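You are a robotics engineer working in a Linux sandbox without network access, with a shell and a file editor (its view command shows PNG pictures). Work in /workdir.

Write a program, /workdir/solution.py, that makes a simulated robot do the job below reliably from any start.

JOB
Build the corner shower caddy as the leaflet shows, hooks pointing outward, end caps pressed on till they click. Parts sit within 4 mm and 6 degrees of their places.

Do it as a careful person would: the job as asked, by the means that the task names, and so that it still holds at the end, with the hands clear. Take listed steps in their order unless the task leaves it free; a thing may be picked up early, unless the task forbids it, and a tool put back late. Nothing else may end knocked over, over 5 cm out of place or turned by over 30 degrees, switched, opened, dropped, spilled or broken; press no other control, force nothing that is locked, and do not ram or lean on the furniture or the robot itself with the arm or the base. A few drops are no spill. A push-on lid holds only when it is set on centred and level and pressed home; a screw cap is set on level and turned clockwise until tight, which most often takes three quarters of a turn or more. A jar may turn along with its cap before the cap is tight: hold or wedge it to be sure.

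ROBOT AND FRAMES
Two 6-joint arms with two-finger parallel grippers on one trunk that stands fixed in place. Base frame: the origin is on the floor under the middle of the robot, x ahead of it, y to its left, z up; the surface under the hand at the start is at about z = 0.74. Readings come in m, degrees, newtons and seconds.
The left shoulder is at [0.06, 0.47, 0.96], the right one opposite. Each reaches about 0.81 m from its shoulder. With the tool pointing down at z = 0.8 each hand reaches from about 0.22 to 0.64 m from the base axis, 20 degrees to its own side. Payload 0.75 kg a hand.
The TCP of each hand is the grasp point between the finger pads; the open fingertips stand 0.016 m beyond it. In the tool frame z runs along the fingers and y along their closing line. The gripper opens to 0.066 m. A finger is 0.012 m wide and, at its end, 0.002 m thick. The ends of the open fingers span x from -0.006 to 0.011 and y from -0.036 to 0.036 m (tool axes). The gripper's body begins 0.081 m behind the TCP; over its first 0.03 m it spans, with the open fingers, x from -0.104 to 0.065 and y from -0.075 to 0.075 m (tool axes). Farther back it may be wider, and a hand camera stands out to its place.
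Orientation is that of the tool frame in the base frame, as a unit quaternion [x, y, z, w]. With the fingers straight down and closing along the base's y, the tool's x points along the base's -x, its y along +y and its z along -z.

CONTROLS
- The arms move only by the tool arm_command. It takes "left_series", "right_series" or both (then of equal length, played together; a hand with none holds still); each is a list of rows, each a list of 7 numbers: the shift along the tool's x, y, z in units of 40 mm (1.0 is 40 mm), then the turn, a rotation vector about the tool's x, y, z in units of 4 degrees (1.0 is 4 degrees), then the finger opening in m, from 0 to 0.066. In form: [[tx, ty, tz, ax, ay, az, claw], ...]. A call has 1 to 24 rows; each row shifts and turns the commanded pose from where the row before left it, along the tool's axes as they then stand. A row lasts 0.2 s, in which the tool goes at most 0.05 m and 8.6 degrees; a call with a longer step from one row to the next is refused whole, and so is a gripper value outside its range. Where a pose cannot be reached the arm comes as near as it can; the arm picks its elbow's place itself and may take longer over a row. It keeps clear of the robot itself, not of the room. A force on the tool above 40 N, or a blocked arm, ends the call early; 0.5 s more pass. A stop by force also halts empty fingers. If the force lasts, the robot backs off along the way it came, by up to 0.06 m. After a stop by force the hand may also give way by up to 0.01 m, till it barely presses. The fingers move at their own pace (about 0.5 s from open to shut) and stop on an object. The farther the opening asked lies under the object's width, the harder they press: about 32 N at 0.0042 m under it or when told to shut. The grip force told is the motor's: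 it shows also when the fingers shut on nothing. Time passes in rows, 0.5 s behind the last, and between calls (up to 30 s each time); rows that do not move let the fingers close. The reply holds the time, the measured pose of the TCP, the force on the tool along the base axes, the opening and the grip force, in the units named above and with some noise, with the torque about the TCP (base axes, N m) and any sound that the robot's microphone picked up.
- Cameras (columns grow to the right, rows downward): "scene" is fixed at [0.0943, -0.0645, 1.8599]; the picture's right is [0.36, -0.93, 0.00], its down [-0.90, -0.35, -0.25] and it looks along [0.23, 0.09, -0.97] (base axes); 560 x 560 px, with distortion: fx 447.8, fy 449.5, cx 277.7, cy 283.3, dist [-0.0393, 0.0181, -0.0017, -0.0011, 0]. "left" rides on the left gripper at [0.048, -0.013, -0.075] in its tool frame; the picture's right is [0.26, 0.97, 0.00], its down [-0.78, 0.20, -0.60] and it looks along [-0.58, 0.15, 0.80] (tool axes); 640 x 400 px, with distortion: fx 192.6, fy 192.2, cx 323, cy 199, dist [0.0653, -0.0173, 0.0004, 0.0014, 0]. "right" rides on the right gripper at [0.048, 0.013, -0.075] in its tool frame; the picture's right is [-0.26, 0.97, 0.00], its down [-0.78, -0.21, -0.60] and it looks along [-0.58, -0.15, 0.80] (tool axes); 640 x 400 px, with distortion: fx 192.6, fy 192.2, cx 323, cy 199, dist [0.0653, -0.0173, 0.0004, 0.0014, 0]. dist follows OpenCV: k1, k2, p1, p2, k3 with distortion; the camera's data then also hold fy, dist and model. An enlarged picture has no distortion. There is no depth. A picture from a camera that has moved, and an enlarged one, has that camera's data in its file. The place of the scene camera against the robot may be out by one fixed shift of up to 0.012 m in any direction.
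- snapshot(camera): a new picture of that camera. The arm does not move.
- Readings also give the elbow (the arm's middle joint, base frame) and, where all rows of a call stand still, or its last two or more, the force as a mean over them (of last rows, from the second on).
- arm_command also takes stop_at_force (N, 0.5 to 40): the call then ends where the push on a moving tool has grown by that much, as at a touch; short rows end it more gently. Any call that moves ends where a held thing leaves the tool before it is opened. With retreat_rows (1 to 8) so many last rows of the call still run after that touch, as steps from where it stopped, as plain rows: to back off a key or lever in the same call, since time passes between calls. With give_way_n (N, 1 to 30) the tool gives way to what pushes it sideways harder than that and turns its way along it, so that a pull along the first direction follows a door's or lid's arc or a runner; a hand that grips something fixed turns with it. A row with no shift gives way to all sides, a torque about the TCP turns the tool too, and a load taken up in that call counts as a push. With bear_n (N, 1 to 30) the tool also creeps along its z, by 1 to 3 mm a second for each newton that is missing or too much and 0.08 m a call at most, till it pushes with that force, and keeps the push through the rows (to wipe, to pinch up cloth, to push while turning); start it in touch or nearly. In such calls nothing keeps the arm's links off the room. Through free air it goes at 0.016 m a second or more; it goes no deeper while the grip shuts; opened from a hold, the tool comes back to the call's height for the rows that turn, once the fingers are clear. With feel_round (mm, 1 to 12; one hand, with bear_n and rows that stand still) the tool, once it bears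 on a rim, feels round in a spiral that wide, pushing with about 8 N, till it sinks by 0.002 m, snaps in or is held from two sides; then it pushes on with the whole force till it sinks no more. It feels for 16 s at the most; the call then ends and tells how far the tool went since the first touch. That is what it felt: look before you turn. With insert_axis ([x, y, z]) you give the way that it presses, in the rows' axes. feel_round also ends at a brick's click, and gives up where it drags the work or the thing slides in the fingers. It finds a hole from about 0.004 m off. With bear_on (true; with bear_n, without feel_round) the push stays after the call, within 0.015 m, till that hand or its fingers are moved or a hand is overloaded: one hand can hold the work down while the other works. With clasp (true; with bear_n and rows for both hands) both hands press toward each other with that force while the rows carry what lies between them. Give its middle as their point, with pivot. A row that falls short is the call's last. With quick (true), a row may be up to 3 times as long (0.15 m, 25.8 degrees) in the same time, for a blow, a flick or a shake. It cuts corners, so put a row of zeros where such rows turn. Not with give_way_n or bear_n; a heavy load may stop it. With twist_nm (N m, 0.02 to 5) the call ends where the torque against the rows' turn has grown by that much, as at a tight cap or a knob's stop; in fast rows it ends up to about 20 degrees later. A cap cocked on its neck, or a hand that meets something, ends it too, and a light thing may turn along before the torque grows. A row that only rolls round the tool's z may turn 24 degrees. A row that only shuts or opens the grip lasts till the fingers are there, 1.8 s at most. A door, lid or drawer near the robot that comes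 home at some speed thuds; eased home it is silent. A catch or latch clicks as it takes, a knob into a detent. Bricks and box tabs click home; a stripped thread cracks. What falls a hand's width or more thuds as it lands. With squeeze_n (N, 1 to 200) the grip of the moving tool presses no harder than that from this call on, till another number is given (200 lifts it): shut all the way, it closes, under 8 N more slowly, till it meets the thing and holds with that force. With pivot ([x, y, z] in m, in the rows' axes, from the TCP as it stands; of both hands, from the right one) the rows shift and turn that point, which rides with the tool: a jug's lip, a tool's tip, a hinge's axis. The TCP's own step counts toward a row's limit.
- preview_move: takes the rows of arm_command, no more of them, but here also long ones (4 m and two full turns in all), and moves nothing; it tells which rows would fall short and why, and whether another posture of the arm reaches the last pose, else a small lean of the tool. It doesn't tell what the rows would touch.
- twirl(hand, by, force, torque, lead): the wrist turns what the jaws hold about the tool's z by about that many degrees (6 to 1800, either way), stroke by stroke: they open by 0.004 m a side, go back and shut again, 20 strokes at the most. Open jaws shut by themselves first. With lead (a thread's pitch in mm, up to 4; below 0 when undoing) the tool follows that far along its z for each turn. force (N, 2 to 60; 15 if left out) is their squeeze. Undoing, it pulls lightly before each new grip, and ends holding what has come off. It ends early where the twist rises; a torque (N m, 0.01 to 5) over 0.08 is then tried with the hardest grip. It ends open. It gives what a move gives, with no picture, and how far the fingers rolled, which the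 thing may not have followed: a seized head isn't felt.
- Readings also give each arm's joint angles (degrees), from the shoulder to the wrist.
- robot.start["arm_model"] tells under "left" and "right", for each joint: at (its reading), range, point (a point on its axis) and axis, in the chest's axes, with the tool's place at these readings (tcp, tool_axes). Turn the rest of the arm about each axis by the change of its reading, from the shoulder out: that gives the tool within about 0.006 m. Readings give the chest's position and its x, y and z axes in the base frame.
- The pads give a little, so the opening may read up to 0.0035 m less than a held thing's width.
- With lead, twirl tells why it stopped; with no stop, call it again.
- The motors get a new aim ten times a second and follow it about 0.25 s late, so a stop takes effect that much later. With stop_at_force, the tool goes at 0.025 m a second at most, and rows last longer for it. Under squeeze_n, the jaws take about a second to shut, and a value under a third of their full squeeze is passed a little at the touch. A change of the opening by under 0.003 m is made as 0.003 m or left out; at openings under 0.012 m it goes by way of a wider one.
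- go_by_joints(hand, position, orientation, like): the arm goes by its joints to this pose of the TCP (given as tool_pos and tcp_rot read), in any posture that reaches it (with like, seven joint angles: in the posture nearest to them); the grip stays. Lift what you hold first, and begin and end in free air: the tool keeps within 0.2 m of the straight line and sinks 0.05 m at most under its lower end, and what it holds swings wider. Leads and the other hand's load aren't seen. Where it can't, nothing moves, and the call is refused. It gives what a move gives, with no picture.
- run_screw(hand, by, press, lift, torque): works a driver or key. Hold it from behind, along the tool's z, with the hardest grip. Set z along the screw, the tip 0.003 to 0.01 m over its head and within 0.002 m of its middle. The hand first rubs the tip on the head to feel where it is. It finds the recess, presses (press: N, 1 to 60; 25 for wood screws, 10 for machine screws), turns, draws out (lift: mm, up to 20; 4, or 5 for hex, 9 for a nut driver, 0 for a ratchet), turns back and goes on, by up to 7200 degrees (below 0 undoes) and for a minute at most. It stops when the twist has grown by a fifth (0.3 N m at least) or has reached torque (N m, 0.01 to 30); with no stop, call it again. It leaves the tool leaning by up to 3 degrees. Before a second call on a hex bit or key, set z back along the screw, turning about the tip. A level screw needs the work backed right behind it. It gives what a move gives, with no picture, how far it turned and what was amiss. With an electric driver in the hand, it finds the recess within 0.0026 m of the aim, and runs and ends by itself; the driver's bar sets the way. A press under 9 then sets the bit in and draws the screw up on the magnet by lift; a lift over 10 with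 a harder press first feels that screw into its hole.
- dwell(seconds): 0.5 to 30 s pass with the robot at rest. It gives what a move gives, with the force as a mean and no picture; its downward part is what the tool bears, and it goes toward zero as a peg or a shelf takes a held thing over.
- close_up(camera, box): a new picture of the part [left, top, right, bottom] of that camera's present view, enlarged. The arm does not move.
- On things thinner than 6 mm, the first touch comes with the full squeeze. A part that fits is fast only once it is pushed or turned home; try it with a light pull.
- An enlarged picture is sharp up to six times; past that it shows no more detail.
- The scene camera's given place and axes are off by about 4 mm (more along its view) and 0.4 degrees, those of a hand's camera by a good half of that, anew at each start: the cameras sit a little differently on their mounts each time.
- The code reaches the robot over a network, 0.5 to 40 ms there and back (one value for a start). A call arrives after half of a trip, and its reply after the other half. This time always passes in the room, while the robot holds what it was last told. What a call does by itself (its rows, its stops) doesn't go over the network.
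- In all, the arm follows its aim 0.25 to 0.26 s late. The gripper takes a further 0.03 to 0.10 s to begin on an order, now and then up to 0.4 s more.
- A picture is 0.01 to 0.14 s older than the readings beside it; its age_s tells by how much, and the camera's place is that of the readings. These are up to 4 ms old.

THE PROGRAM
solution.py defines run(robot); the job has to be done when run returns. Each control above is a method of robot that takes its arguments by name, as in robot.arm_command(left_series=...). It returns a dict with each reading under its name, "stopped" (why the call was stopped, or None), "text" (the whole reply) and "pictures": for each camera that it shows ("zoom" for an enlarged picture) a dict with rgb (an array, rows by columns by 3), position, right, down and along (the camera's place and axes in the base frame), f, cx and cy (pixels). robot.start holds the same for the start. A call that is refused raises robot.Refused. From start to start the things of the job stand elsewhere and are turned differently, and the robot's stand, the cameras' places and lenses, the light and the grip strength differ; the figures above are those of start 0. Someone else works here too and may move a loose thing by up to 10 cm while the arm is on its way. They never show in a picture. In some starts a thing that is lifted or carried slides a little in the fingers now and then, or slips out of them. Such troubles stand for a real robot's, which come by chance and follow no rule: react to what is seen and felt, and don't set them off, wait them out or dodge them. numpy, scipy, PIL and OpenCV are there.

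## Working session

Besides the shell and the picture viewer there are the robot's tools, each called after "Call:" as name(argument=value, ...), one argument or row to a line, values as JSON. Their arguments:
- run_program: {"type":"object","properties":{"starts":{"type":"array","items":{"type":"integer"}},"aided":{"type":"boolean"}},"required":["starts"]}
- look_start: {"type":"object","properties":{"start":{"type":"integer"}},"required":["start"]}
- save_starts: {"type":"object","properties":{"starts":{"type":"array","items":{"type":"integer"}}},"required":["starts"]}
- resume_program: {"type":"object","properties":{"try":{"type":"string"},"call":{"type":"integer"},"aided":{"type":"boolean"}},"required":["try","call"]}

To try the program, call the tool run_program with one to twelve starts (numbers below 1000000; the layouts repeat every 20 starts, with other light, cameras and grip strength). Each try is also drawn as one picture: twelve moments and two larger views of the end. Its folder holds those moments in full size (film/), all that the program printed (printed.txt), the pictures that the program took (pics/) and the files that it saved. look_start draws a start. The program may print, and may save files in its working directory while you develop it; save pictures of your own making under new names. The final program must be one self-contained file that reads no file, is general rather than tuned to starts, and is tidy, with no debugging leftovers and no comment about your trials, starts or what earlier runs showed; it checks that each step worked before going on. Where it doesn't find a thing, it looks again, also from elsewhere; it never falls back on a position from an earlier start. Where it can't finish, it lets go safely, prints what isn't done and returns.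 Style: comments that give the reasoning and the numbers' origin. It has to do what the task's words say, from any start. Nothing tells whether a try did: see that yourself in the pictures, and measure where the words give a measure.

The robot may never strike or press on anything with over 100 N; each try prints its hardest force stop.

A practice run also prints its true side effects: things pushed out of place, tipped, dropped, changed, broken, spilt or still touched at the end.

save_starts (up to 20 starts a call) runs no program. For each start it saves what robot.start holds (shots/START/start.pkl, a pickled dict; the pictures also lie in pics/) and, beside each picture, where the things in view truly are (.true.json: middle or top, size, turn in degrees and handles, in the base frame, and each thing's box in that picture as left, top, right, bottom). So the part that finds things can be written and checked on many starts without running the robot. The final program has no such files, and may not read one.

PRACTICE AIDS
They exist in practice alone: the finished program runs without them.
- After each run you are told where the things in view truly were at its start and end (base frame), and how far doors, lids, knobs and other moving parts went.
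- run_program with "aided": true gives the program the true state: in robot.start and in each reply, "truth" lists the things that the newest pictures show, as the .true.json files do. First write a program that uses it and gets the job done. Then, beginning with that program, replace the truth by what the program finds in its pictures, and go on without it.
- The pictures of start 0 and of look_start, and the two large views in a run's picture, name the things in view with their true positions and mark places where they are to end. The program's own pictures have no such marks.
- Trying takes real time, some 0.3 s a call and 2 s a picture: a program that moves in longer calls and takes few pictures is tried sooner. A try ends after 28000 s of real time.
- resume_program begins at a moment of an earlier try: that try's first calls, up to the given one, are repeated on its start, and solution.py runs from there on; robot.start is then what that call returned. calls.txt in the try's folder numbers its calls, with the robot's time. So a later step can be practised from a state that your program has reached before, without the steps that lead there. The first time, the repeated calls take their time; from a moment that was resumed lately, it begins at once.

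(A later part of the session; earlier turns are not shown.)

```bash
cd /workdir && cut -c1-200 runs/012_start3/log.txt | head -75; python3 mont.py /tmp/m.jpg 3 1 runs/012_start3/v/00{02,04,06,09,12,15,17,19}a_survey.jpg runs/012_start3/v/0022a_legs.jpg
```

```text
  0    1   travel left [0.41 0.36 1.01] room 25.0 via 1.05 1.03 [-17. -15. 121.   0.  44.  -0.]
  2    2   guesses hook shelf [(0.85, 288, array([0.58, 0.28])), (0.72, 144, array([0.55, 0.26])), (0.7, 60, array([0.55, 0.28]))]
  2    3    match ['hook shelf'] [0.37 0.93]
  2    3    try hook shelf 0.93 1.0 [0.58 0.29] -84
  2    3   guesses soap shelf []
  2    3   guesses base []
  2    3   guesses soap pan [(0.51, 96, array([ 0.42, -0.02])), (0.37, 156, array([ 0.43, -0.02]))]
  2    3    match ['soap pan'] [0.28 0.72 0.76]
  2    3    try soap pan 0.76 0.34 [ 0.42 -0.01] 106
  2    3    match ['soap pan'] [0.12 0.52 0.66]
  2    3    try soap pan 0.66 0.29 [ 0.41 -0.02] -169
  2    3   guesses drip pan [(0.55, 0, array([0.56, 0.66])), (0.49, 0, array([0.63, 0.67])), (0.48, 60, array([0.45, 0.08]))]
  2    3    match ['drip pan'] [0.24 0.4  0.39]
  2    3    try drip pan 0.4 0.63 [0.56 0.69] -1
  2    3    match ['drip pan'] [0.2  0.23 0.24]
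  2    3    try drip pan 0.24 1.0 [0.64 0.69] 0
  2    3    match ['drip pan'] [0.25 0.49 0.5 ]
  2    3    try drip pan 0.5 0.4 [0.44 0.09] 73
  2    3    match ['drip pan'] [0.48 0.48 0.51]
  2    3    try drip pan 0.51 1.0 [0.53 0.03] 66
  2    3    match ['drip pan'] [0.5  0.47 0.5 ]
  2    4    try drip pan 0.5 1.0 [0.57 0.03] 140
  2    4    match ['drip pan'] [0.28 0.34 0.36]
  2    4    try drip pan 0.36 0.18 [0.42 0.08] 129
  2    4   guesses brush pot []
  2    4   guesses soap []
  2    4   guesses drain grid [(0.66, 168, array([0.58, 0.7 ])), (0.55, 48, array([0.57, 0.7 ])), (0.41, 108, array([0.57, 0.7 ]))]
  2    4    match ['drain grid'] [0.05 0.07 0.09]
  2    4    try drain grid 0.09 1.0 [0.59 0.69] -178
  2    4    match ['drain grid'] [0.03 0.06 0.07]
  2    4    try drain grid 0.07 1.0 [0.57 0.69] 51
  2    4    match ['drain grid'] [0.05 0.08 0.13]
  2    4    try drain grid 0.13 1.0 [0.57 0.68] 94
  2    4   guesses board []
  2    4   guesses rack []
  2    4   travel right [ 0.41 -0.36  1.01] room 25.0 via 1.02 1.03 [ 17. -15. 121.  -0.  44.   0.]
  4    7    match ['hook shelf', 'drip pan'] [0.18 0.67 0.66]
  4    7   guesses soap shelf [(0.71, 276, array([ 0.61, -0.38])), (0.6, 60, array([ 0.59, -0.37])), (0.6, 132, array([ 0.59, -0.39]))]
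  4    7    match ['soap shelf'] [0.57 0.87]
  4    7    try soap shelf 0.87 1.0 [ 0.6  -0.36] -86
  4    7   guesses base [(0.58, 48, array([ 0.56, -0.04])), (0.58, 276, array([ 0.59, -0.04])), (0.56, 192, array([ 0.57, -0.08]))]
  4    7    match ['base'] [0.29 0.26 0.27]
  4    7    try base 0.29 0.81 [ 0.56 -0.04] 46
  4    7    match ['base'] [0.83]
  4    7    try base 0.83 0.71 [ 0.58 -0.04] -86
  4    7   guesses soap pan []
  4    7   guesses brush pot []
  4    7   guesses soap []
  4    8   guesses drain grid []
  4    8   guesses board []
  4    8   guesses rack []
  4    8   travel left [0.42 0.13 1.  ] room 25.0 via 1.03 1.02 [-43.   6. 101.  -3.  39.  -3.]
  6   10    match ['hook shelf', 'soap shelf'] [0.72]
  6   10   guesses soap pan [(0.54, 60, array([ 0.43, -0.03])), (0.46, 120, array([ 0.42, -0.02])), (0.44, 0, array([ 0.41, -0.03]))]
  6   10    match ['soap pan'] [0.23 0.27 0.39]
  6   10    try soap pan 0.39 0.39 [ 0.42 -0.  ] 86
  6   10    match ['soap pan'] [0.31 0.64 0.66]
  6   10    try soap pan 0.66 0.3 [ 0.41 -0.  ] 107
  6   10    match ['soap pan'] [0.32 0.83]
  6   10    try soap pan 0.83 0.3 [ 0.4  -0.02] 14
  6   10   guesses brush pot []
  6   10   guesses soap [(0.76, 168, array([ 0.41, -0.18])), (0.66, 48, array([ 0.41, -0.19])), (0.65, 108, array([ 0.41, -0.19]))]
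  6   10    match ['soap'] [0.44 0.43 0.39]
  6   10    try soap 0.44 1.0 [ 0.4  -0.19] 170
  6   10    match ['soap'] [0.3  0.25 0.29]
  6   10    try soap 0.3 1.0 [ 0.41 -0.18] 49
  6   10    match ['soap'] [0.37 0.31 0.28]
  6   10    try soap 0.37 1.0 [ 0.4  -0.19] 108
  6   10   guesses drain grid [(0.41, 84, array([ 0.39, -0.12])), (0.38, 0, array([ 0.37, -0.12]))]
  6   11    match ['drain grid'] [0.24 0.25 0.25]
  6   11    try drain grid 0.25 0.99 [ 0.39 -0.13] 96
  6   11    match ['drain grid'] [0.35 0.5  0.5 ]
  6   11    try drain grid 0.5 0.62 [ 0.38 -0.11] 8
  6   11   guesses board []
  6   11   guesses rack []
```

View /tmp/m.jpg

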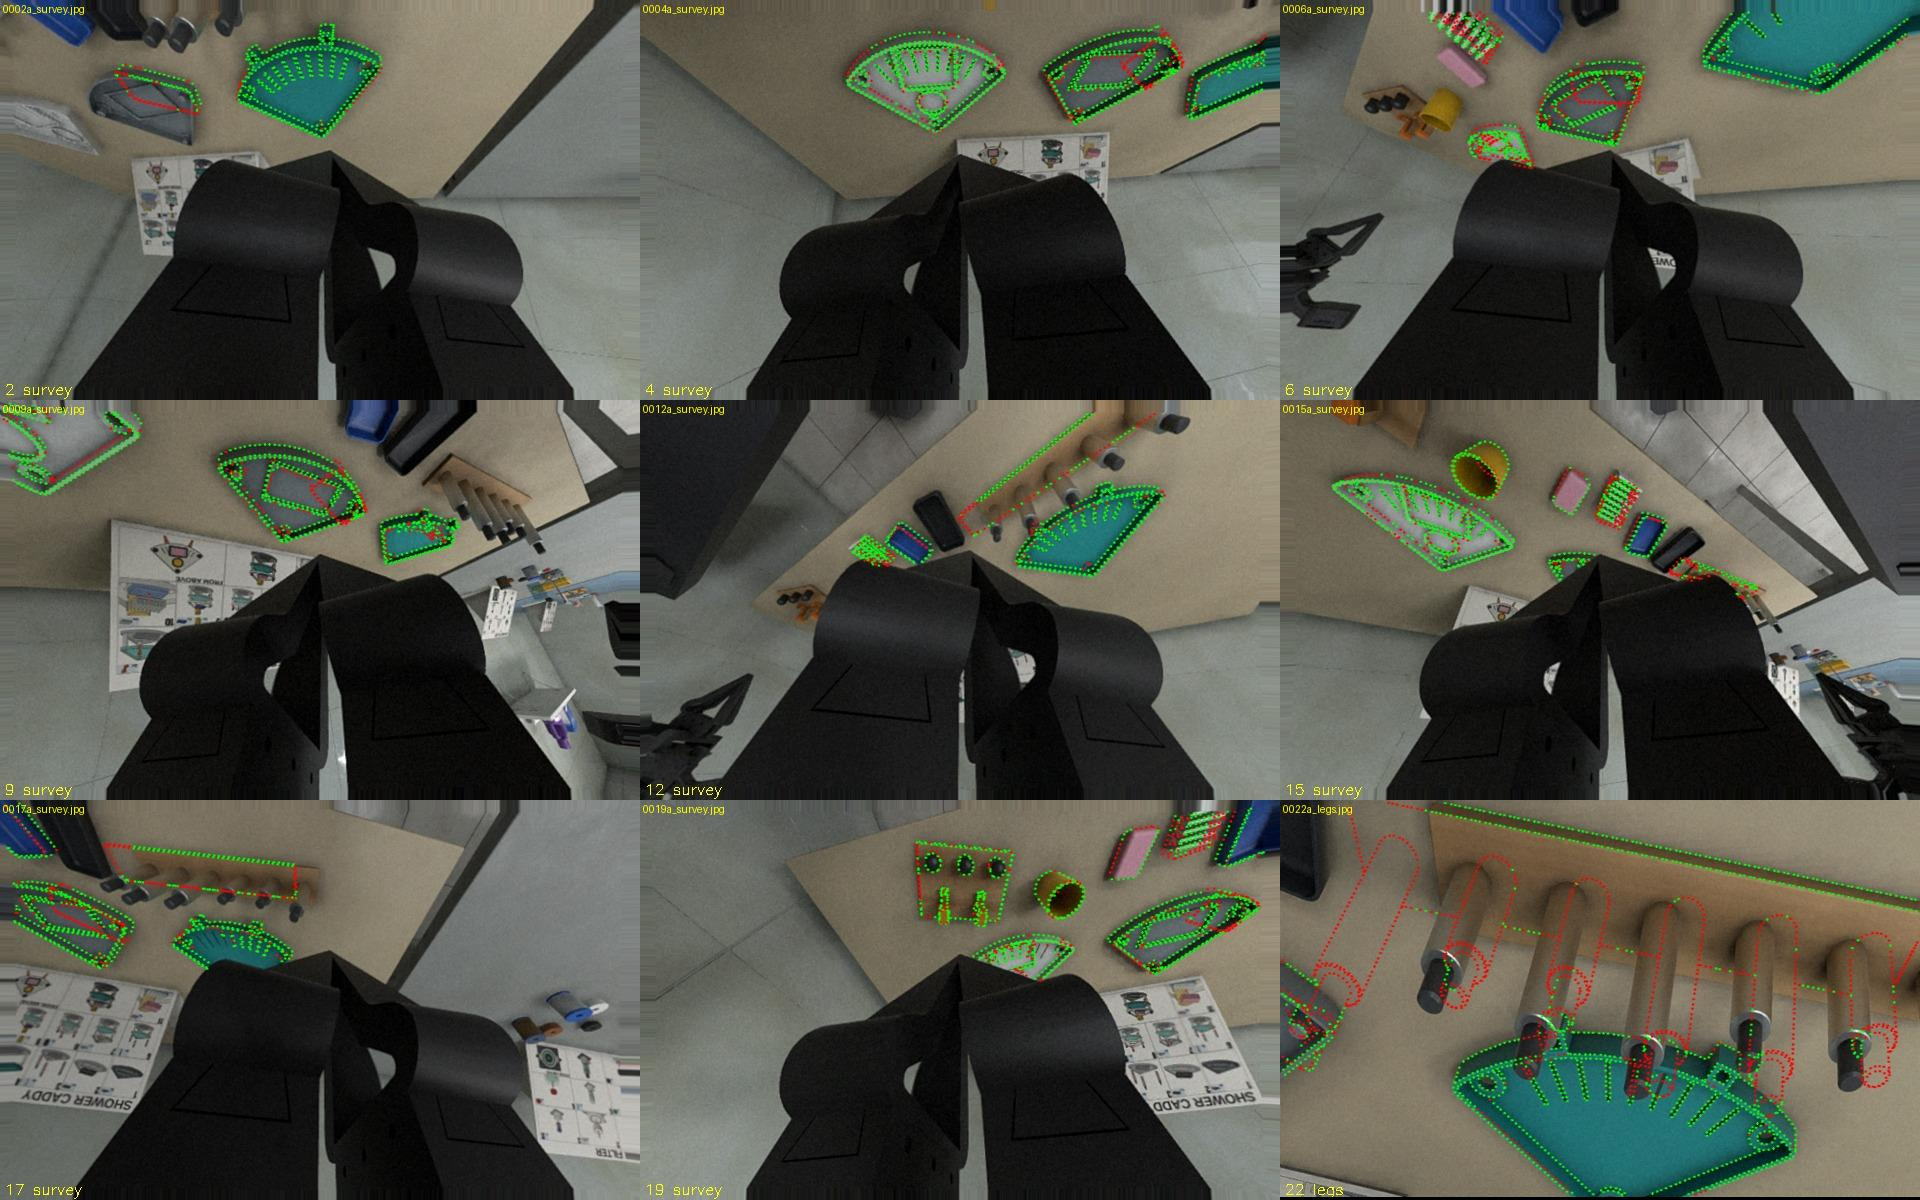

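```bash
cd /workdir && python3 - <<'EOF'
import re
s=open('dev/s1_geom.py').read()
s=s.replace('''def wrap(degrees''','''def flat(T):
    """The same place and heading, standing on the table."""
    return pose((T[0, 3], T[1, 3], TABLE_Z)) @ turn("z", yaw_of(T))


def wrap(degrees''')
open('dev/s1_geom.py','w').write(s)
s=open('dev/s5_world.py').read()
a=s.index('    def find(self, thing, view');b=s.index('    def locate(self, arm)')
s=s[:a]+'''    def find(self, thing, arm, view, rest=np.eye(4)):
        """Look for a thing anywhere in this wide view, and make sure of it in a close-up.
        What looks right but is partly hidden is noted as a lead for a later look."""
        start, results = self.estimate.save(), []
        group = [thing] + [rider for rider, _ in self.riders(thing)]
        for T in self.guesses(thing, view, rest):
            thing.put(None, T, spread(9, 0.2, 0.1, 8))
            for rider, place in self.riders(thing):
                rider.put(thing, T @ place, spread(1, 0.3, 0.5, 2))
            results.append((self.match([view], group, group, (7, 4)), self.estimate.save()))
            self.estimate.restore(start)
            if results[-1][0] > 0.75:
                break
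        for agreement, state in sorted(results, key=lambda result: -result[0])[:2]:
            self.estimate.restore(state)
            cloud = np.concatenate([apply(member.T, member.cloud[::3]) for member in group])
            pixels = view.pixels(apply(inv(view.T), cloud))
            columns, rows = pixels[view.inside(pixels)].astype(int).T
            whole = np.sum(~outline(view, [arm.fingers])[rows, columns]) / len(cloud)
            dev.note('   try', thing.name, round(agreement, 2), round(whole, 2), thing.T[:2, 3], round(yaw_of(thing.T)))  #D
            if agreement > 0.42 and whole < 0.97:
                self.leads.append((thing, thing.T[:3, 3]))
            elif agreement > 0.42:
                near = self.close_up(arm, cloud)
                thing.loosen(spread(2, 0, 0, 2))
                agreement = self.match([near], self.known() + group, group)
                dev.note('   CONFIRM', thing.name, agreement)  #D
                dev.show([near], self.known() + group, self, 'find')  #D
                if agreement > 0.55:
                    for member in group:
                        member.known = True
                    return
        self.estimate.restore(start)

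'''+s[b:]
a=s.index('    def glance(self');b=s.index('    def sort_legs(self)')
s=s[:a]+'''    def retire(self, arm):
        """Draw the hand back to its own side, high over the table."""
        side = np.sign(arm.shoulder[1])
        self.travel(arm, aimed((0.34, side * 0.33, 1.03), -side * 27, 15))

    def glance(self, point, tilt=None, heading=None):
        """Look at a point from a third of a metre with the nearer hand, the more slantwise the farther
        off it is. Shut fingers leave the most of the picture free. Returns the arm and its view."""
        arm = self.left if point[1] > 0 else self.right
        tilt = tilt or np.clip(75 * (length((point - arm.shoulder)[:2]) - 0.2), 0, 45)
        T = aimed(point, arm.bearing(point) if heading is None else heading, tilt) @ shift(-20, 0, -300)
        if length(self.other(arm).hand.T[:2, 3] - T[:2, 3]) < 0.35:
            self.retire(self.other(arm))
        self.travel(arm, T, opening=0)
        return arm, self.locate(arm)

    def scan(self, point):
        """Look round a point for whatever is missing, and note where the table is bare."""
        arm, view = self.glance(np.r_[point[:2], TABLE_Z])
        for thing in self.missing():
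            self.find(thing, arm, view)
        contrast, free = self.contrast(view)
        plain = free & (np.abs(contrast[..., 0]) < 0.3) & (length(contrast[..., 1:]) < 0.06)
        self.bare |= (self.plan_view(view, plain, 0) > 0.7) & self.well_seen(view, self.PLAN)
        dev.show([view], self.known(), self, 'survey')  #D

    def missing(self):
        return [thing for thing in self.things if not thing.known and thing not in self.hooks + self.caps + self.legs]

    def seek(self):
        """Follow the leads, then go over the whole table, till nothing is missing."""
        stops = [(x, y) for x in (0.45, 0.3, 0.6) for y in (0.45, 0.25, 0.05, -0.05, -0.25, -0.45)]
        for _ in range(len(stops) + 6):
            self.leads = [lead for lead in self.leads if not lead[0].known]
            if not self.missing():
                return
            if self.leads or stops:
                self.scan(self.leads.pop(0)[1] if self.leads else stops.pop(0))
        raise Mishap("cannot find the " + ", ".join(thing.name for thing in self.missing()))

    def survey(self):
        for arm in self.arms:
            # The fingers are always in the same place, and so tell how the camera sits on its mount.
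            view = View(self.robot.start["pictures"][arm.side], arm.camera)
            self.estimate.fit([(view, [arm.fingers], [])], (8, 5, 3, 1.5))
        for x, y in ((0.54, 0.32), (0.52, 0.02), (0.36, 0.15), (0.38, 0.45)):
            self.scan((x, y))
            self.scan((x, -y))
        self.seek()
        self.sort_legs()

'''+s[b:]
s=s.replace('''        self.glance(self.left, self.rack.T[:3, 3] + 0.05 * UP, 30, 0)
        view = self.close_up(self.left, apply''','''        arm, _ = self.glance(self.rack.T[:3, 3] + 0.05 * UP, 30, 0)
        view = self.close_up(arm, apply''')
s=s.replace('''        self.bare = np.zeros(self.PLAN.shape[:2], bool)
''','''        self.bare, self.leads = np.zeros(self.PLAN.shape[:2], bool), []
''')
open('dev/s5_world.py','w').write(s)
EOF
cat > lg.sh <<'EOF'
#!/bin/bash
# lg.sh RUN [from-call] : log without the noisy lines
d=$(ls -d /workdir/runs/$1* | head -1)
awk -v n=${2:-0} -v m=${3:-99999} '$1>=n && $1<=m' $d/log.txt | grep -vE "^ *[0-9]+ +[0-9]+ +(match|guesses|travel|try)" | sed 's/array//g; s/  */ /g' | cut -c1-170
EOF
chmod +x lg.sh; python3 build.py
```

```text
(no output)
```

Call:
run_program(
  starts=[3],
  aided=true,
)

```text
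start 3: the program crashed; ended at 568 s after 393 calls; force stops 0; side effects: cc hook0 is still touched; picture: runs/013_start3/film.png
truly, at the start (base frame, m): caddy base middle [0.573, -0.04, 0.753], turned -87.0 degrees; hook shelf middle [0.569, 0.285, 0.75], turned -84.0 degrees; soap shelf middle [0.585, -0.364, 0.75], turned -86.0 degrees; long leg middle [0.389, 0.417, 0.812], turned -83.0 degrees; short leg middle [0.395, 0.367, 0.797], turned -83.0 degrees; long leg middle [0.406, 0.268, 0.812], turned -83.0 degrees; short leg middle [0.401, 0.318, 0.797], turned -83.0 degrees; long leg middle [0.412, 0.218, 0.812], turned -83.0 degrees; short leg middle [0.418, 0.169, 0.797], turned -83.0 degrees; flannel hook middle [0.41, -0.423, 0.777], turned -107.0 degrees; flannel hook middle [0.392, -0.48, 0.777], turned -107.0 degrees; drip pan middle [0.39, 0.069, 0.751], turned -7.0 degrees; soap pan middle [0.394, -0.018, 0.75], turned 14.0 degrees; drain grid middle [0.362, -0.109, 0.752], turned 0.0 degrees; rose soap middle [0.394, -0.184, 0.75], turned -7.0 degrees; brush pot middle [0.414, -0.302, 0.775], turned -86.0 degrees
truly, at the end (base frame, m): caddy base middle [0.406, 0.001, 0.753], turned -92.0 degrees; hook shelf middle [0.396, 0.0, 0.868], turned -92.0 degrees; soap shelf middle [0.585, -0.364, 0.75], turned -86.0 degrees; long leg middle [0.367, -0.102, 0.812], turned -69.0 degrees; short leg middle [0.394, 0.368, 0.797], turned -83.0 degrees; long leg middle [0.373, 0.103, 0.812], turned -92.0 degrees; short leg middle [0.4, 0.318, 0.797], turned -83.0 degrees; long leg middle [0.476, -0.002, 0.812], turned -48.0 degrees; short leg middle [0.417, 0.169, 0.797], turned -83.0 degrees; flannel hook middle [0.303,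 0.065, 0.875], turned -107.0 degrees; flannel hook middle [0.392, -0.48, 0.777], turned -107.0 degrees; drip pan middle [0.377, 0.001, 0.757], turned -92.0 degrees; soap pan middle [0.509, -0.539, 0.75], turned 30.0 degrees; drain grid middle [0.421, -0.591, 0.752], turned -2.0 degrees; rose soap middle [0.471, -0.217, 0.75], turned 30.0 degrees; end cap middle [0.348, -0.436, 0.766], turned -107.0 degrees
Traceback (most recent call last):
  File "solution.py", line 14, in run
    else: m.run(harness.Recorder(robot,m.dev))
          ~~~~~^^^^^^^^^^^^^^^^^^^^^^^^^^^^^^^
  File "/tmp/caddy_2559.py", line 1527, in run
    fitter.build()
    ~~~~~~~~~~~~^^
  File "/tmp/caddy_2559.py", line 1510, in build
    fit(bench.hooks, number, lambda: bench.hook_shelf.T @ socket, HOOK_PIN)
    ~~~^^^^^^^^^^^^^^^^^^^^^^^^^^^^^^^^^^^^^^^^^^^^^^^^^^^^^^^^^^^^^^^^^^^^
  File "/tmp/caddy_2559.py", line 1498, in fit
    self.fit(min(loose, key=lambda thing: length(thing.T[:3, 3] - base.T[:3, 3])), *how)
    ~~~~~~~~^^^^^^^^^^^^^^^^^^^^^^^^^^^^^^^^^^^^^^^^^^^^^^^^^^^^^^^^^^^^^^^^^^^^^^^^^^^^
  File "/tmp/caddy_2559.py", line 1372, in fit
    arm = self.carry(thing, goal, depth, self.bench.arms, drop)
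  File "/tmp/caddy_2559.py", line 1367, in carry
    raise Mishap(f"the {thing.name} does not go in")
caddy.Mishap: the hook does not go in
```

```bash
cd /workdir && ./lg.sh 013 0 190 | grep -v lower
```

```text
 3 4 CONFIRM hook shelf 0.96
 4 7 CONFIRM drip pan 0.31
 7 11 CONFIRM soap shelf 0.84
 8 12 CONFIRM base 0.78
 11 17 CONFIRM soap 0.85
 18 29 CONFIRM drip pan 0.94
 21 35 CONFIRM soap pan 0.95
 22 35 CONFIRM brush pot 0.83
 23 37 CONFIRM drain grid 0.8
 26 43 CONFIRM rack 0.67
 29 46 CONFIRM board 0.81
 32 49 legs [ 0.6 -0.41 -0.45 0.4 0.58 -0.35]
 32 50 truth hook shelf [9.38 4.73 0.01] yaw 0.42 tilt 0.04 0
 32 50 truth soap shelf [14.31 3.92 -0.2 ] yaw -0.02 tilt 0.08 0
 32 50 truth base [10.05 4.51 0.2 ] yaw 0.82 tilt 0.15 0
 32 50 truth soap pan [10.68 2.81 -0.05] yaw 0.78 tilt 0.18 0
 32 50 truth drip pan [9.56 2.95 0.12] yaw 0.97 tilt 0.11 0
 32 50 truth brush pot [13.15 2.43 -0.14] yaw -0.0 tilt 0.03 0
 32 50 truth soap [12.99 2.33 0.09] yaw -0.17 tilt 0.09 0
 32 50 truth drain grid [11.51 0.12 0.58] yaw 0.97 tilt 0.05 0
 32 50 truth hook [16.01 4.15 -0.03] yaw 0.46 tilt 2.45 2
 32 50 truth hook [17.01 3.39 -0.01] yaw -0.05 tilt 2.52 2
 32 50 truth long leg [ 9.14 3. -0.08] yaw 0.0 tilt 0.3 0
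 32 50 truth long leg [ 9.5 3.18 -0.04] yaw 0.0 tilt 0.29 0
 32 50 truth long leg [ 7.05 3.24 -0.13] yaw -0.0 tilt 0.31 0
 32 50 truth short leg [ 7.73 2.78 -0.1 ] yaw 0.0 tilt 0.26 0
 32 50 truth short leg [ 7.35 3.53 -0.11] yaw 0.0 tilt 0.28 0
 32 50 truth short leg [ 9.71 2.31 -0.03] yaw -0.0 tilt 0.29 0
 32 50 site [417.49 0. 740. ] 0.42
 32 50 ASIDE soap
 32 50 choose soap 6.86 right (0, 0, 0, 10)
 32 50 spot [ 0.49 -0.22 0.74] 30.0
 32 51 choose soap 6.86 right (0, 0, 0, 10)
 36 56 truth soap [12.27 1.59 0.02] yaw 0.24 tilt 0.08 0
 42 60 at grasp [-0.4 0.05 0.52]
 43 60 width 38.9 40 [-0.11 0.06 0.12] 25.8
 46 65 truth soap [11.88 2.85 -0.12] yaw 0.08 tilt 1.16 1
 53 69 truth soap [13.3 2.03 0.07] yaw 0.32 tilt 0.03 0
 53 69 ASIDE drain grid
 53 70 choose drain grid 4.34 right (-5, 0, 0, 10)
 53 70 spot [ 0.44 -0.59 0.74] 0.0
 53 70 choose drain grid 4.34 right (-5, 0, 0, 10)
 55 72 truth drain grid [11.92 1.16 0.41] yaw 0.72 tilt 0.22 0
 58 74 at grasp [-0.01 -1.24 -0.49]
 59 74 width 44.8 46 [ 0.17 -0.93 -0.52] 25.5
 63 81 truth drain grid [17.13 2.06 -0.17] yaw 0.06 tilt 1.9 2
 72 88 truth drain grid [16.16 0.74 0.48] yaw 0.68 tilt 0.08 0
 72 88 ASIDE soap pan
 72 89 choose soap pan 4.37 right (0, 0, 0, 10)
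 72 89 spot [ 0.53 -0.54 0.74] 30.0
 72 89 choose soap pan 4.37 right (0, 0, 0, 10)
 74 92 truth soap pan [11.05 2.17 -0.17] yaw 0.62 tilt 0.2 0
 79 96 at grasp [1.31 1.38 0.22]
 80 97 width 54.9 56 [ 1.31 1.19 -0.49] 26.2
 84 104 truth soap pan [16.81 1.85 0.04] yaw 0.64 tilt 1.63 2
 92 110 truth soap pan [16.33 2.32 0.02] yaw 0.13 tilt 0.07 0
 92 110 ASIDE drip pan
 92 111 choose drip pan 4.63 left (0, 0, 0, 10)
 92 111 spot [0.45 0.52 0.74] 0.0
 92 111 choose drip pan 4.63 left (0, 0, 0, 10)
 95 116 truth drip pan [10.07 1.96 0.07] yaw 0.64 tilt 0.23 0
101 120 at grasp [-0.54 2.5 0.42]
102 121 width 54.9 56 [-0.34 1.94 0.22] 26.5
106 129 truth drip pan [6.2 1.67 0.23] yaw 0.47 tilt 2.49 1
115 135 truth drip pan [ 6.49 1.55 -0. ] yaw 0.68 tilt 0.04 0
115 135 BASE
115 136 choose base 8.05 right (55, 32, 135, 30)
118 141 truth base [12.09 3.87 0.06] yaw 0.9 tilt 0.26 0
127 147 at grasp [-0.4 0.63 -0.55]
128 148 width 2.8 3.1 [ 1.06 1.57 -0.23] 26.4
130 154 base [ 7.62 -0.45 0.27 1. ] [ 0.77 0.17 -0.6 -0.06 0.61 -0.26]
131 156 base [ 3.01 -0.67 0.3 0.12] [ 0.16 0.23 -0.45 0. -0.02 0.32]
132 157 base [ 1.73 -0.6 0.32 0.01] [-0.03 0.09 -0.16 -0.12 -0.25 0.09]
138 162 truth base [ 9.93 2.74 -0. ] yaw 0.31 tilt 0.04 0
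138 162 CHECK base [ 2.78 -0. 0.04 0.69]
138 162 FIT drip pan
138 163 choose drip pan 6.17 left (0, 0, 0, 10)
141 168 truth drip pan [ 6.81 1.61 -0.05] yaw 0.74 tilt 0.21 0
145 170 at grasp [-0.31 -0.38 0.95]
146 171 width 54.9 56 [-0.31 -0.47 0.83] 26.3
151 180 truth drip pan [ 9.78 2.01 -0.71] yaw 0.19 tilt 2.0 1
151 180 hover [ 8.15 21.18 2.01 0.25] grip [ 0.56 -0.27 -0.18 -0.76 -0.41 0.22] width 54.9
155 184 truth drip pan [10.59 1.34 -0.61] yaw 0.19 tilt 0.42 1
155 184 hover [0.41 0.28 0.43 0.24] grip [ 0.66 -0.27 -0.24 -0.78 -0.44 0.22] width 54.9
164 189 truth drip pan [ 9.95 1.77 -0.32] yaw 0.51 tilt 1.02 0
164 189 CHECK drip pan 0.81 [ 0.29 -0.43 1. 0.86]
164 189 FIT long leg
164 192 choose long leg 3.44 left (0, 0, 0, 20)
166 194 truth long leg [9.01 2.64 0.3 ] yaw 0.0 tilt 0.32 0
170 197 at grasp [-0.44 -1.7 -0.56]
171 199 width 18.5 20 [-0.56 -1.59 -0.87] 26.1
175 206 truth long leg [10.73 2.61 0.32] yaw 0.0 tilt 1.03 1
175 206 hover [ 3.16 18.32 1.13 0. ] grip [ 0.65 -0.01 -2.12 -0.79 0.31 -0.21] width 18.5
179 209 truth long leg [11.22 3.12 0.42] yaw 0.0 tilt 0.18 0
179 209 hover [ 1.08 -0.61 0.12 0. ] grip [ 0.7 -0.02 -2.18 -0.74 0.33 -0.25] width 18.5
188 219 truth long leg [11.07 2.94 0.29] yaw 0.0 tilt 0.18 0
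188 219 hover [0.63 0.25 0.12 0. ] grip [ 0.66 0.03 -2.16 -0.57 0.35 -0.12] width 18.5
```

View /workdir/runs/013_start3/film.png

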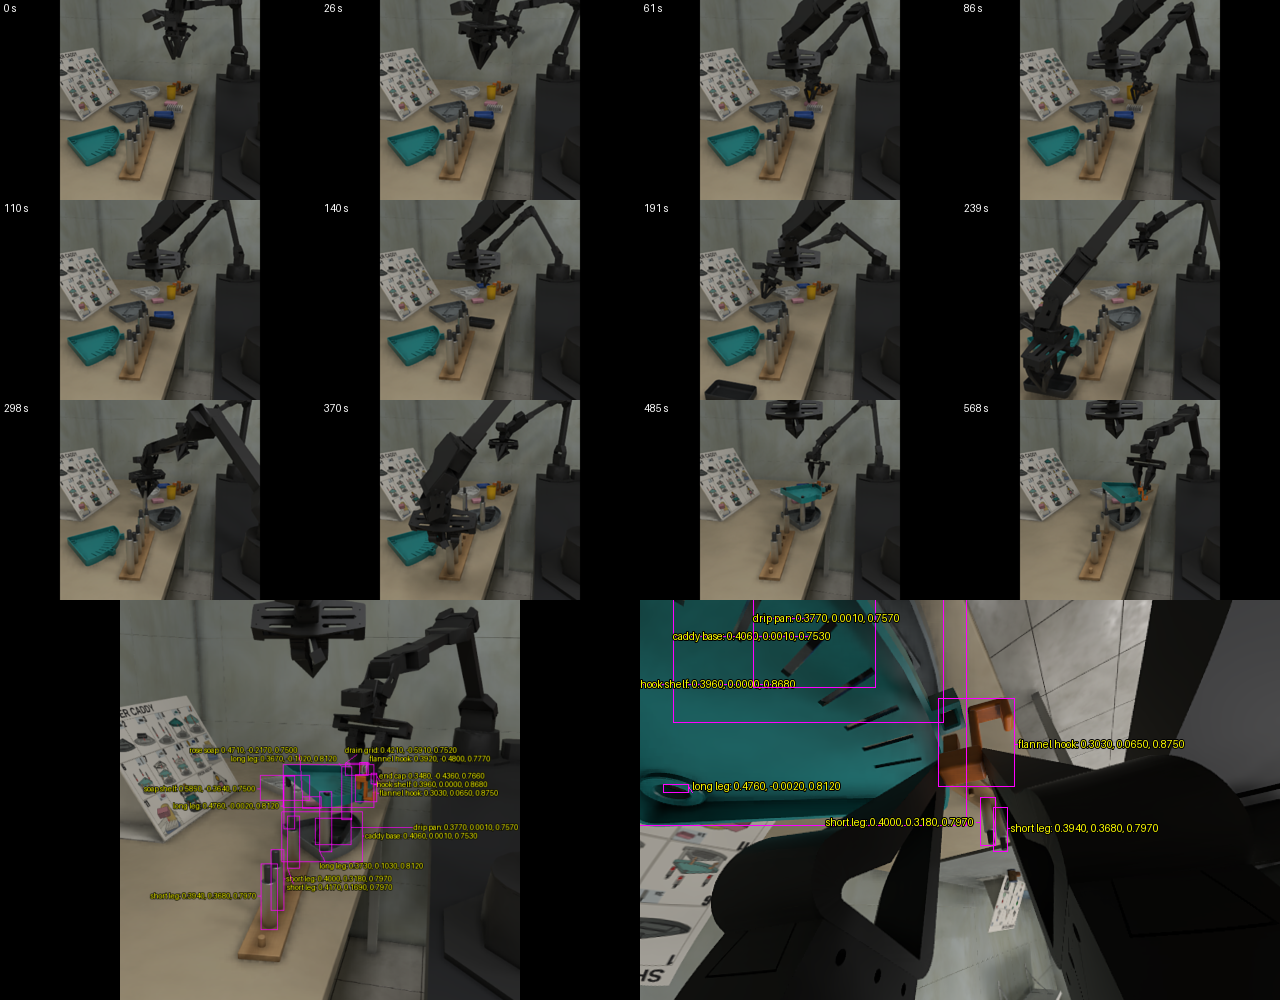

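```bash
cd /workdir && ./lg.sh 013 188 | grep -vE "truth (long|drip)" | head -120
```

```text
188 219 hover [0.63 0.25 0.12 0. ] grip [ 0.66 0.03 -2.16 -0.57 0.35 -0.12] width 18.5
189 219 lower 15.86 [ 0.23 -0.12 15.57] [0.3, -1.9, 2.0]
190 220 lower 12.71 [ 0.89 -0.6 13.91] [-2.0, 1.9, 3.9]
191 220 lower 9.57 [ 1.03 -0.13 10.84] [0.3, -0.9, 3.5]
192 221 lower 6.43 [0.79 0.15 7.86] [0.7, -1.7, 2.9]
193 221 lower 3.29 [0.87 0.26 4.37] [-0.5, -0.5, 3.3]
194 222 lower 0.14 [0.94 0.04 0.89] [1.5, -1.0, 4.1]
195 222 lower -3.0 [ 1.17 -0.13 0.42] [-1.5, 2.4, 5.4]
200 226 CHECK long leg 0.93 [0.59 0.05 0.06 0. ]
200 226 FIT long leg
200 229 choose long leg 3.18 left (0, 0, 0, 10)
206 235 at grasp [ 0.14 -1.39 -0.03]
207 236 width 18.8 20 [-0.6 -0.97 -0.94] 25.9
211 242 hover [ 2.09 19.86 1.4 0. ] grip [ 0.24 -0.05 -2.07 -0.76 0.2 0.28] width 18.8
220 252 hover [2.13 0.12 0.6 0. ] grip [ 0.24 -0.03 -2.06 -0.69 0.24 -0.01] width 18.8
223 255 hover [ 0.8 -0.21 0.16 0. ] grip [ 0.28 -0.04 -2.15 -0.71 0.22 -0.24] width 18.8
224 255 lower 15.86 [-1.68 -1.12 15.69] [1.8, -1.5, 3.7]
225 256 lower 12.71 [-0.43 -0.41 14.13] [1.9, -0.5, 6.0]
226 257 lower 9.57 [-0.56 -0.35 9.64] [0.7, 0.2, 3.1]
227 258 lower 6.43 [-0.16 -0.55 6.37] [0.4, 0.4, 3.3]
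228 258 lower 3.29 [-0.48 -0.07 3.29] [1.5, -0.9, 4.0]
229 259 lower 0.14 [-0.61 -0.19 0.71] [1.1, 1.0, 5.3]
230 260 lower -3.0 [ 0.49 -1.4 0.62] [0.2, 0.7, 9.2]
235 264 CHECK long leg 0.93 [0.53 0.03 0.13 0. ]
235 264 FIT long leg
235 267 choose long leg 3.41 left (0, 0, 0, 30)
244 275 at grasp [ 0.61 -2.01 -0.25]
245 276 width 18.5 20 [ 0.84 -1.89 -0.36] 26.2
250 284 hover [ 3.04 24.07 0.21 0. ] grip [ 0.46 0.25 -1.51 0.48 0.4 -0.61] width 18.5
259 294 hover [ 0.72 -0.1 0.26 0. ] grip [ 0.51 0.24 -1.54 0.25 0.39 -0.81] width 18.5
260 294 lower 15.86 [ 0.08 -0.49 15.26] [-0.4, 1.2, 3.1]
261 295 lower 12.71 [ 0.66 -0.52 13.78] [0.7, -2.2, 5.6]
262 296 lower 9.57 [ 0.61 -0.52 10.08] [0.9, -1.1, 3.3]
263 296 lower 6.43 [-0.09 -0.11 5.98] [-0.7, 3.4, 2.9]
264 297 lower 3.29 [ 0.12 -0.44 3.69] [-0.6, -1.0, 3.7]
265 297 lower 0.14 [ 0.28 -0.15 0.2 ] [0.7, -1.2, 3.5]
266 298 lower -3.0 [ 0.69 -0.89 0.12] [-0.1, -1.3, 5.2]
271 303 CHECK long leg 0.91 [ 0.56 -0.12 0.21 0. ]
271 303 FIT hook shelf
271 303 choose hook shelf 3.36 left (-55, 32, 45, 20)
274 307 truth hook shelf [8.35 3.1 0.1 ] yaw 0.12 tilt 0.05 0
281 311 at grasp [-0.76 -0.76 -0.27]
282 312 width 2.5 3.1 [-0.65 -0.87 -0.39] 25.8
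286 319 truth hook shelf [11.28 2.17 0.97] yaw 0.44 tilt 1.69 2
286 319 hover [ 6.63 20.08 1.8 1.17] grip [-0.05 1.03 -0.85 -0.9 -0.3 -0.45] width 2.5
294 330 truth hook shelf [11.14 2.02 0.55] yaw 0.32 tilt 1.76 2
294 330 hover [ 0.15 -5.62 1.64 0.01] grip [ 2.54 1.22 5.47 0.32 -0.48 -0.81] width 2.5
301 343 truth hook shelf [11.16 1.71 0.01] yaw 0.37 tilt 1.63 2
301 343 hover [ 0.37 -0.88 1.71 0. ] grip [ 2.75 1.02 5.82 -1.25 -1.46 -0.45] width 2.5
307 353 truth hook shelf [11.1 1.84 0.79] yaw 0.52 tilt 1.96 2
307 353 hover [ 0.47 -3.12 2.07 0.14] grip [ 2.76 0.81 6.02 -3.11 -1.47 0.05] width 2.5
315 363 truth hook shelf [11.49 2.21 0.69] yaw 0.75 tilt 0.46 0
315 363 hover [ 0.54 -1.34 0.58 0.34] grip [ 2.71 0.74 5.92 -3.59 -1.47 0.15] width 2.5
316 364 lower 23.67 [ 1.13 0.61 22.15] [-2.0, 1.4, 1.2]
317 365 lower 20.33 [ 0.96 0.33 19.95] [0.2, -1.4, 2.8]
318 365 lower 17.0 [ 0.46 0.69 16.78] [0.8, -1.3, 2.6]
319 366 lower 13.67 [ 0.7 0.71 13.62] [1.3, -0.8, 3.8]
320 367 lower 10.33 [0.63 0.49 9.13] [-0.5, -0.5, 2.9]
321 368 lower 7.0 [1.26 0.05 7.03] [0.2, -1.1, 2.7]
322 369 lower 3.67 [ 1.16 -0.2 3.55] [1.0, -1.0, 2.6]
323 370 lower 0.33 [ 0.71 -0.1 0.57] [-1.1, 0.5, 4.0]
324 371 lower -3.0 [ 2.06 -0.9 0.91] [2.9, -3.2, 7.7]
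329 375 truth hook shelf [11.3 2.31 0.45] yaw 0.43 tilt 0.05 0
329 375 CHECK hook shelf 0.91 [0.42 0.37 0.15 0.09]
329 375 FIT hook
329 375 choose hook 6.96 right (0, -4, 180, 10)
332 379 truth hook [14.53 1.48 0.43] yaw 0.02 tilt 2.45 2
336 381 at grasp [-0.02 -0.08 0.2 ]
337 382 width 21.0 22 [ 0.01 -0.09 0.02] 26.0
342 390 truth hook [9.98 1. 0.1 ] yaw 0.3 tilt 2.19 2
342 390 hover [ 3.95 20.09 2.18 1.1 ] grip [-0.46 0.25 -0.05 0.44 0.66 0.33] width 21.0
351 406 truth hook [10.6 1.49 0.41] yaw 0.09 tilt 5.24 5
351 406 hover [ 5.71 -2.39 5.22 0.44] grip [-1.08 0.14 -0.33 -0.52 5.6 1.09] width 21.0
358 419 truth hook [11.31 0.26 0.11] yaw -0.64 tilt 1.83 2
358 419 hover [1.61 0.6 1.81 0.07] grip [-1.28 0.25 -0.56 -0.76 7.44 1.29] width 21.0
361 423 truth hook [11.32 0.31 0.33] yaw -0.07 tilt 0.94 1
361 423 hover [ 1.97 -0.18 0.93 0.28] grip [-1.66 0.27 -0.2 -0.85 8.5 1.67] width 21.0
370 439 truth hook [10.72 0.44 -0.19] yaw -0.3 tilt 1.55 1
370 439 hover [3.41 1.38 1.56 0.21] grip [-1.96 0.23 -0.14 -0.89 10.06 1.92] width 21.0
378 456 truth hook [11.86 -0.34 -0.67] yaw -0.08 tilt 1.1 1
378 456 hover [ 1.82 -0.1 1.11 0.07] grip [-2. 0.17 -0.42 -0.8 11.23 1.88] width 21.0
383 465 truth hook [11.89 -0.2 0.16] yaw -0.9 tilt 0.05 1
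383 465 hover [1.24 0.77 0.07 0.02] grip [-2.17 0.1 -0.2 -0.94 11.4 1.71] width 21.0
386 470 truth hook [12.29 0.25 -0.13] yaw -1.07 tilt 0.13 1
386 470 hover [1.6 0.5 0.18 0.23] grip [-2.05 0. -0.5 -0.96 11.45 1.88] width 21.0
393 486 END; waited 425.88
```

```bash
cd /workdir && ls runs/013_start3/v/*.jpg | tail -32 | xargs -n1 basename | tr '\n' ' '; python3 mont.py /tmp/m.jpg 2 1 runs/013_start3/v/0342*.jpg runs/013_start3/v/0351*.jpg runs/013_start3/v/0386*.jpg
```

```text
0271a_check_long_leg.jpg 0271b_check_long_leg.jpg 0274a_pick_hook_shelf.jpg 0286a_hover_hook_shelf.jpg 0286b_hover_hook_shelf.jpg 0294a_hover_hook_shelf.jpg 0294b_hover_hook_shelf.jpg 0301a_hover_hook_shelf.jpg 0301b_hover_hook_shelf.jpg 0307a_hover_hook_shelf.jpg 0307b_hover_hook_shelf.jpg 0315a_hover_hook_shelf.jpg 0315b_hover_hook_shelf.jpg 0329a_check_hook_shelf.jpg 0329b_check_hook_shelf.jpg 0332a_pick_hook.jpg 0342a_hover_hook.jpg 0342b_hover_hook.jpg 0351a_hover_hook.jpg 0351b_hover_hook.jpg 0358a_hover_hook.jpg 0358b_hover_hook.jpg 0361a_hover_hook.jpg 0361b_hover_hook.jpg 0370a_hover_hook.jpg 0370b_hover_hook.jpg 0378a_hover_hook.jpg 0378b_hover_hook.jpg 0383a_hover_hook.jpg 0383b_hover_hook.jpg 0386a_hover_hook.jpg 0386b_hover_hook.jpg 
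```

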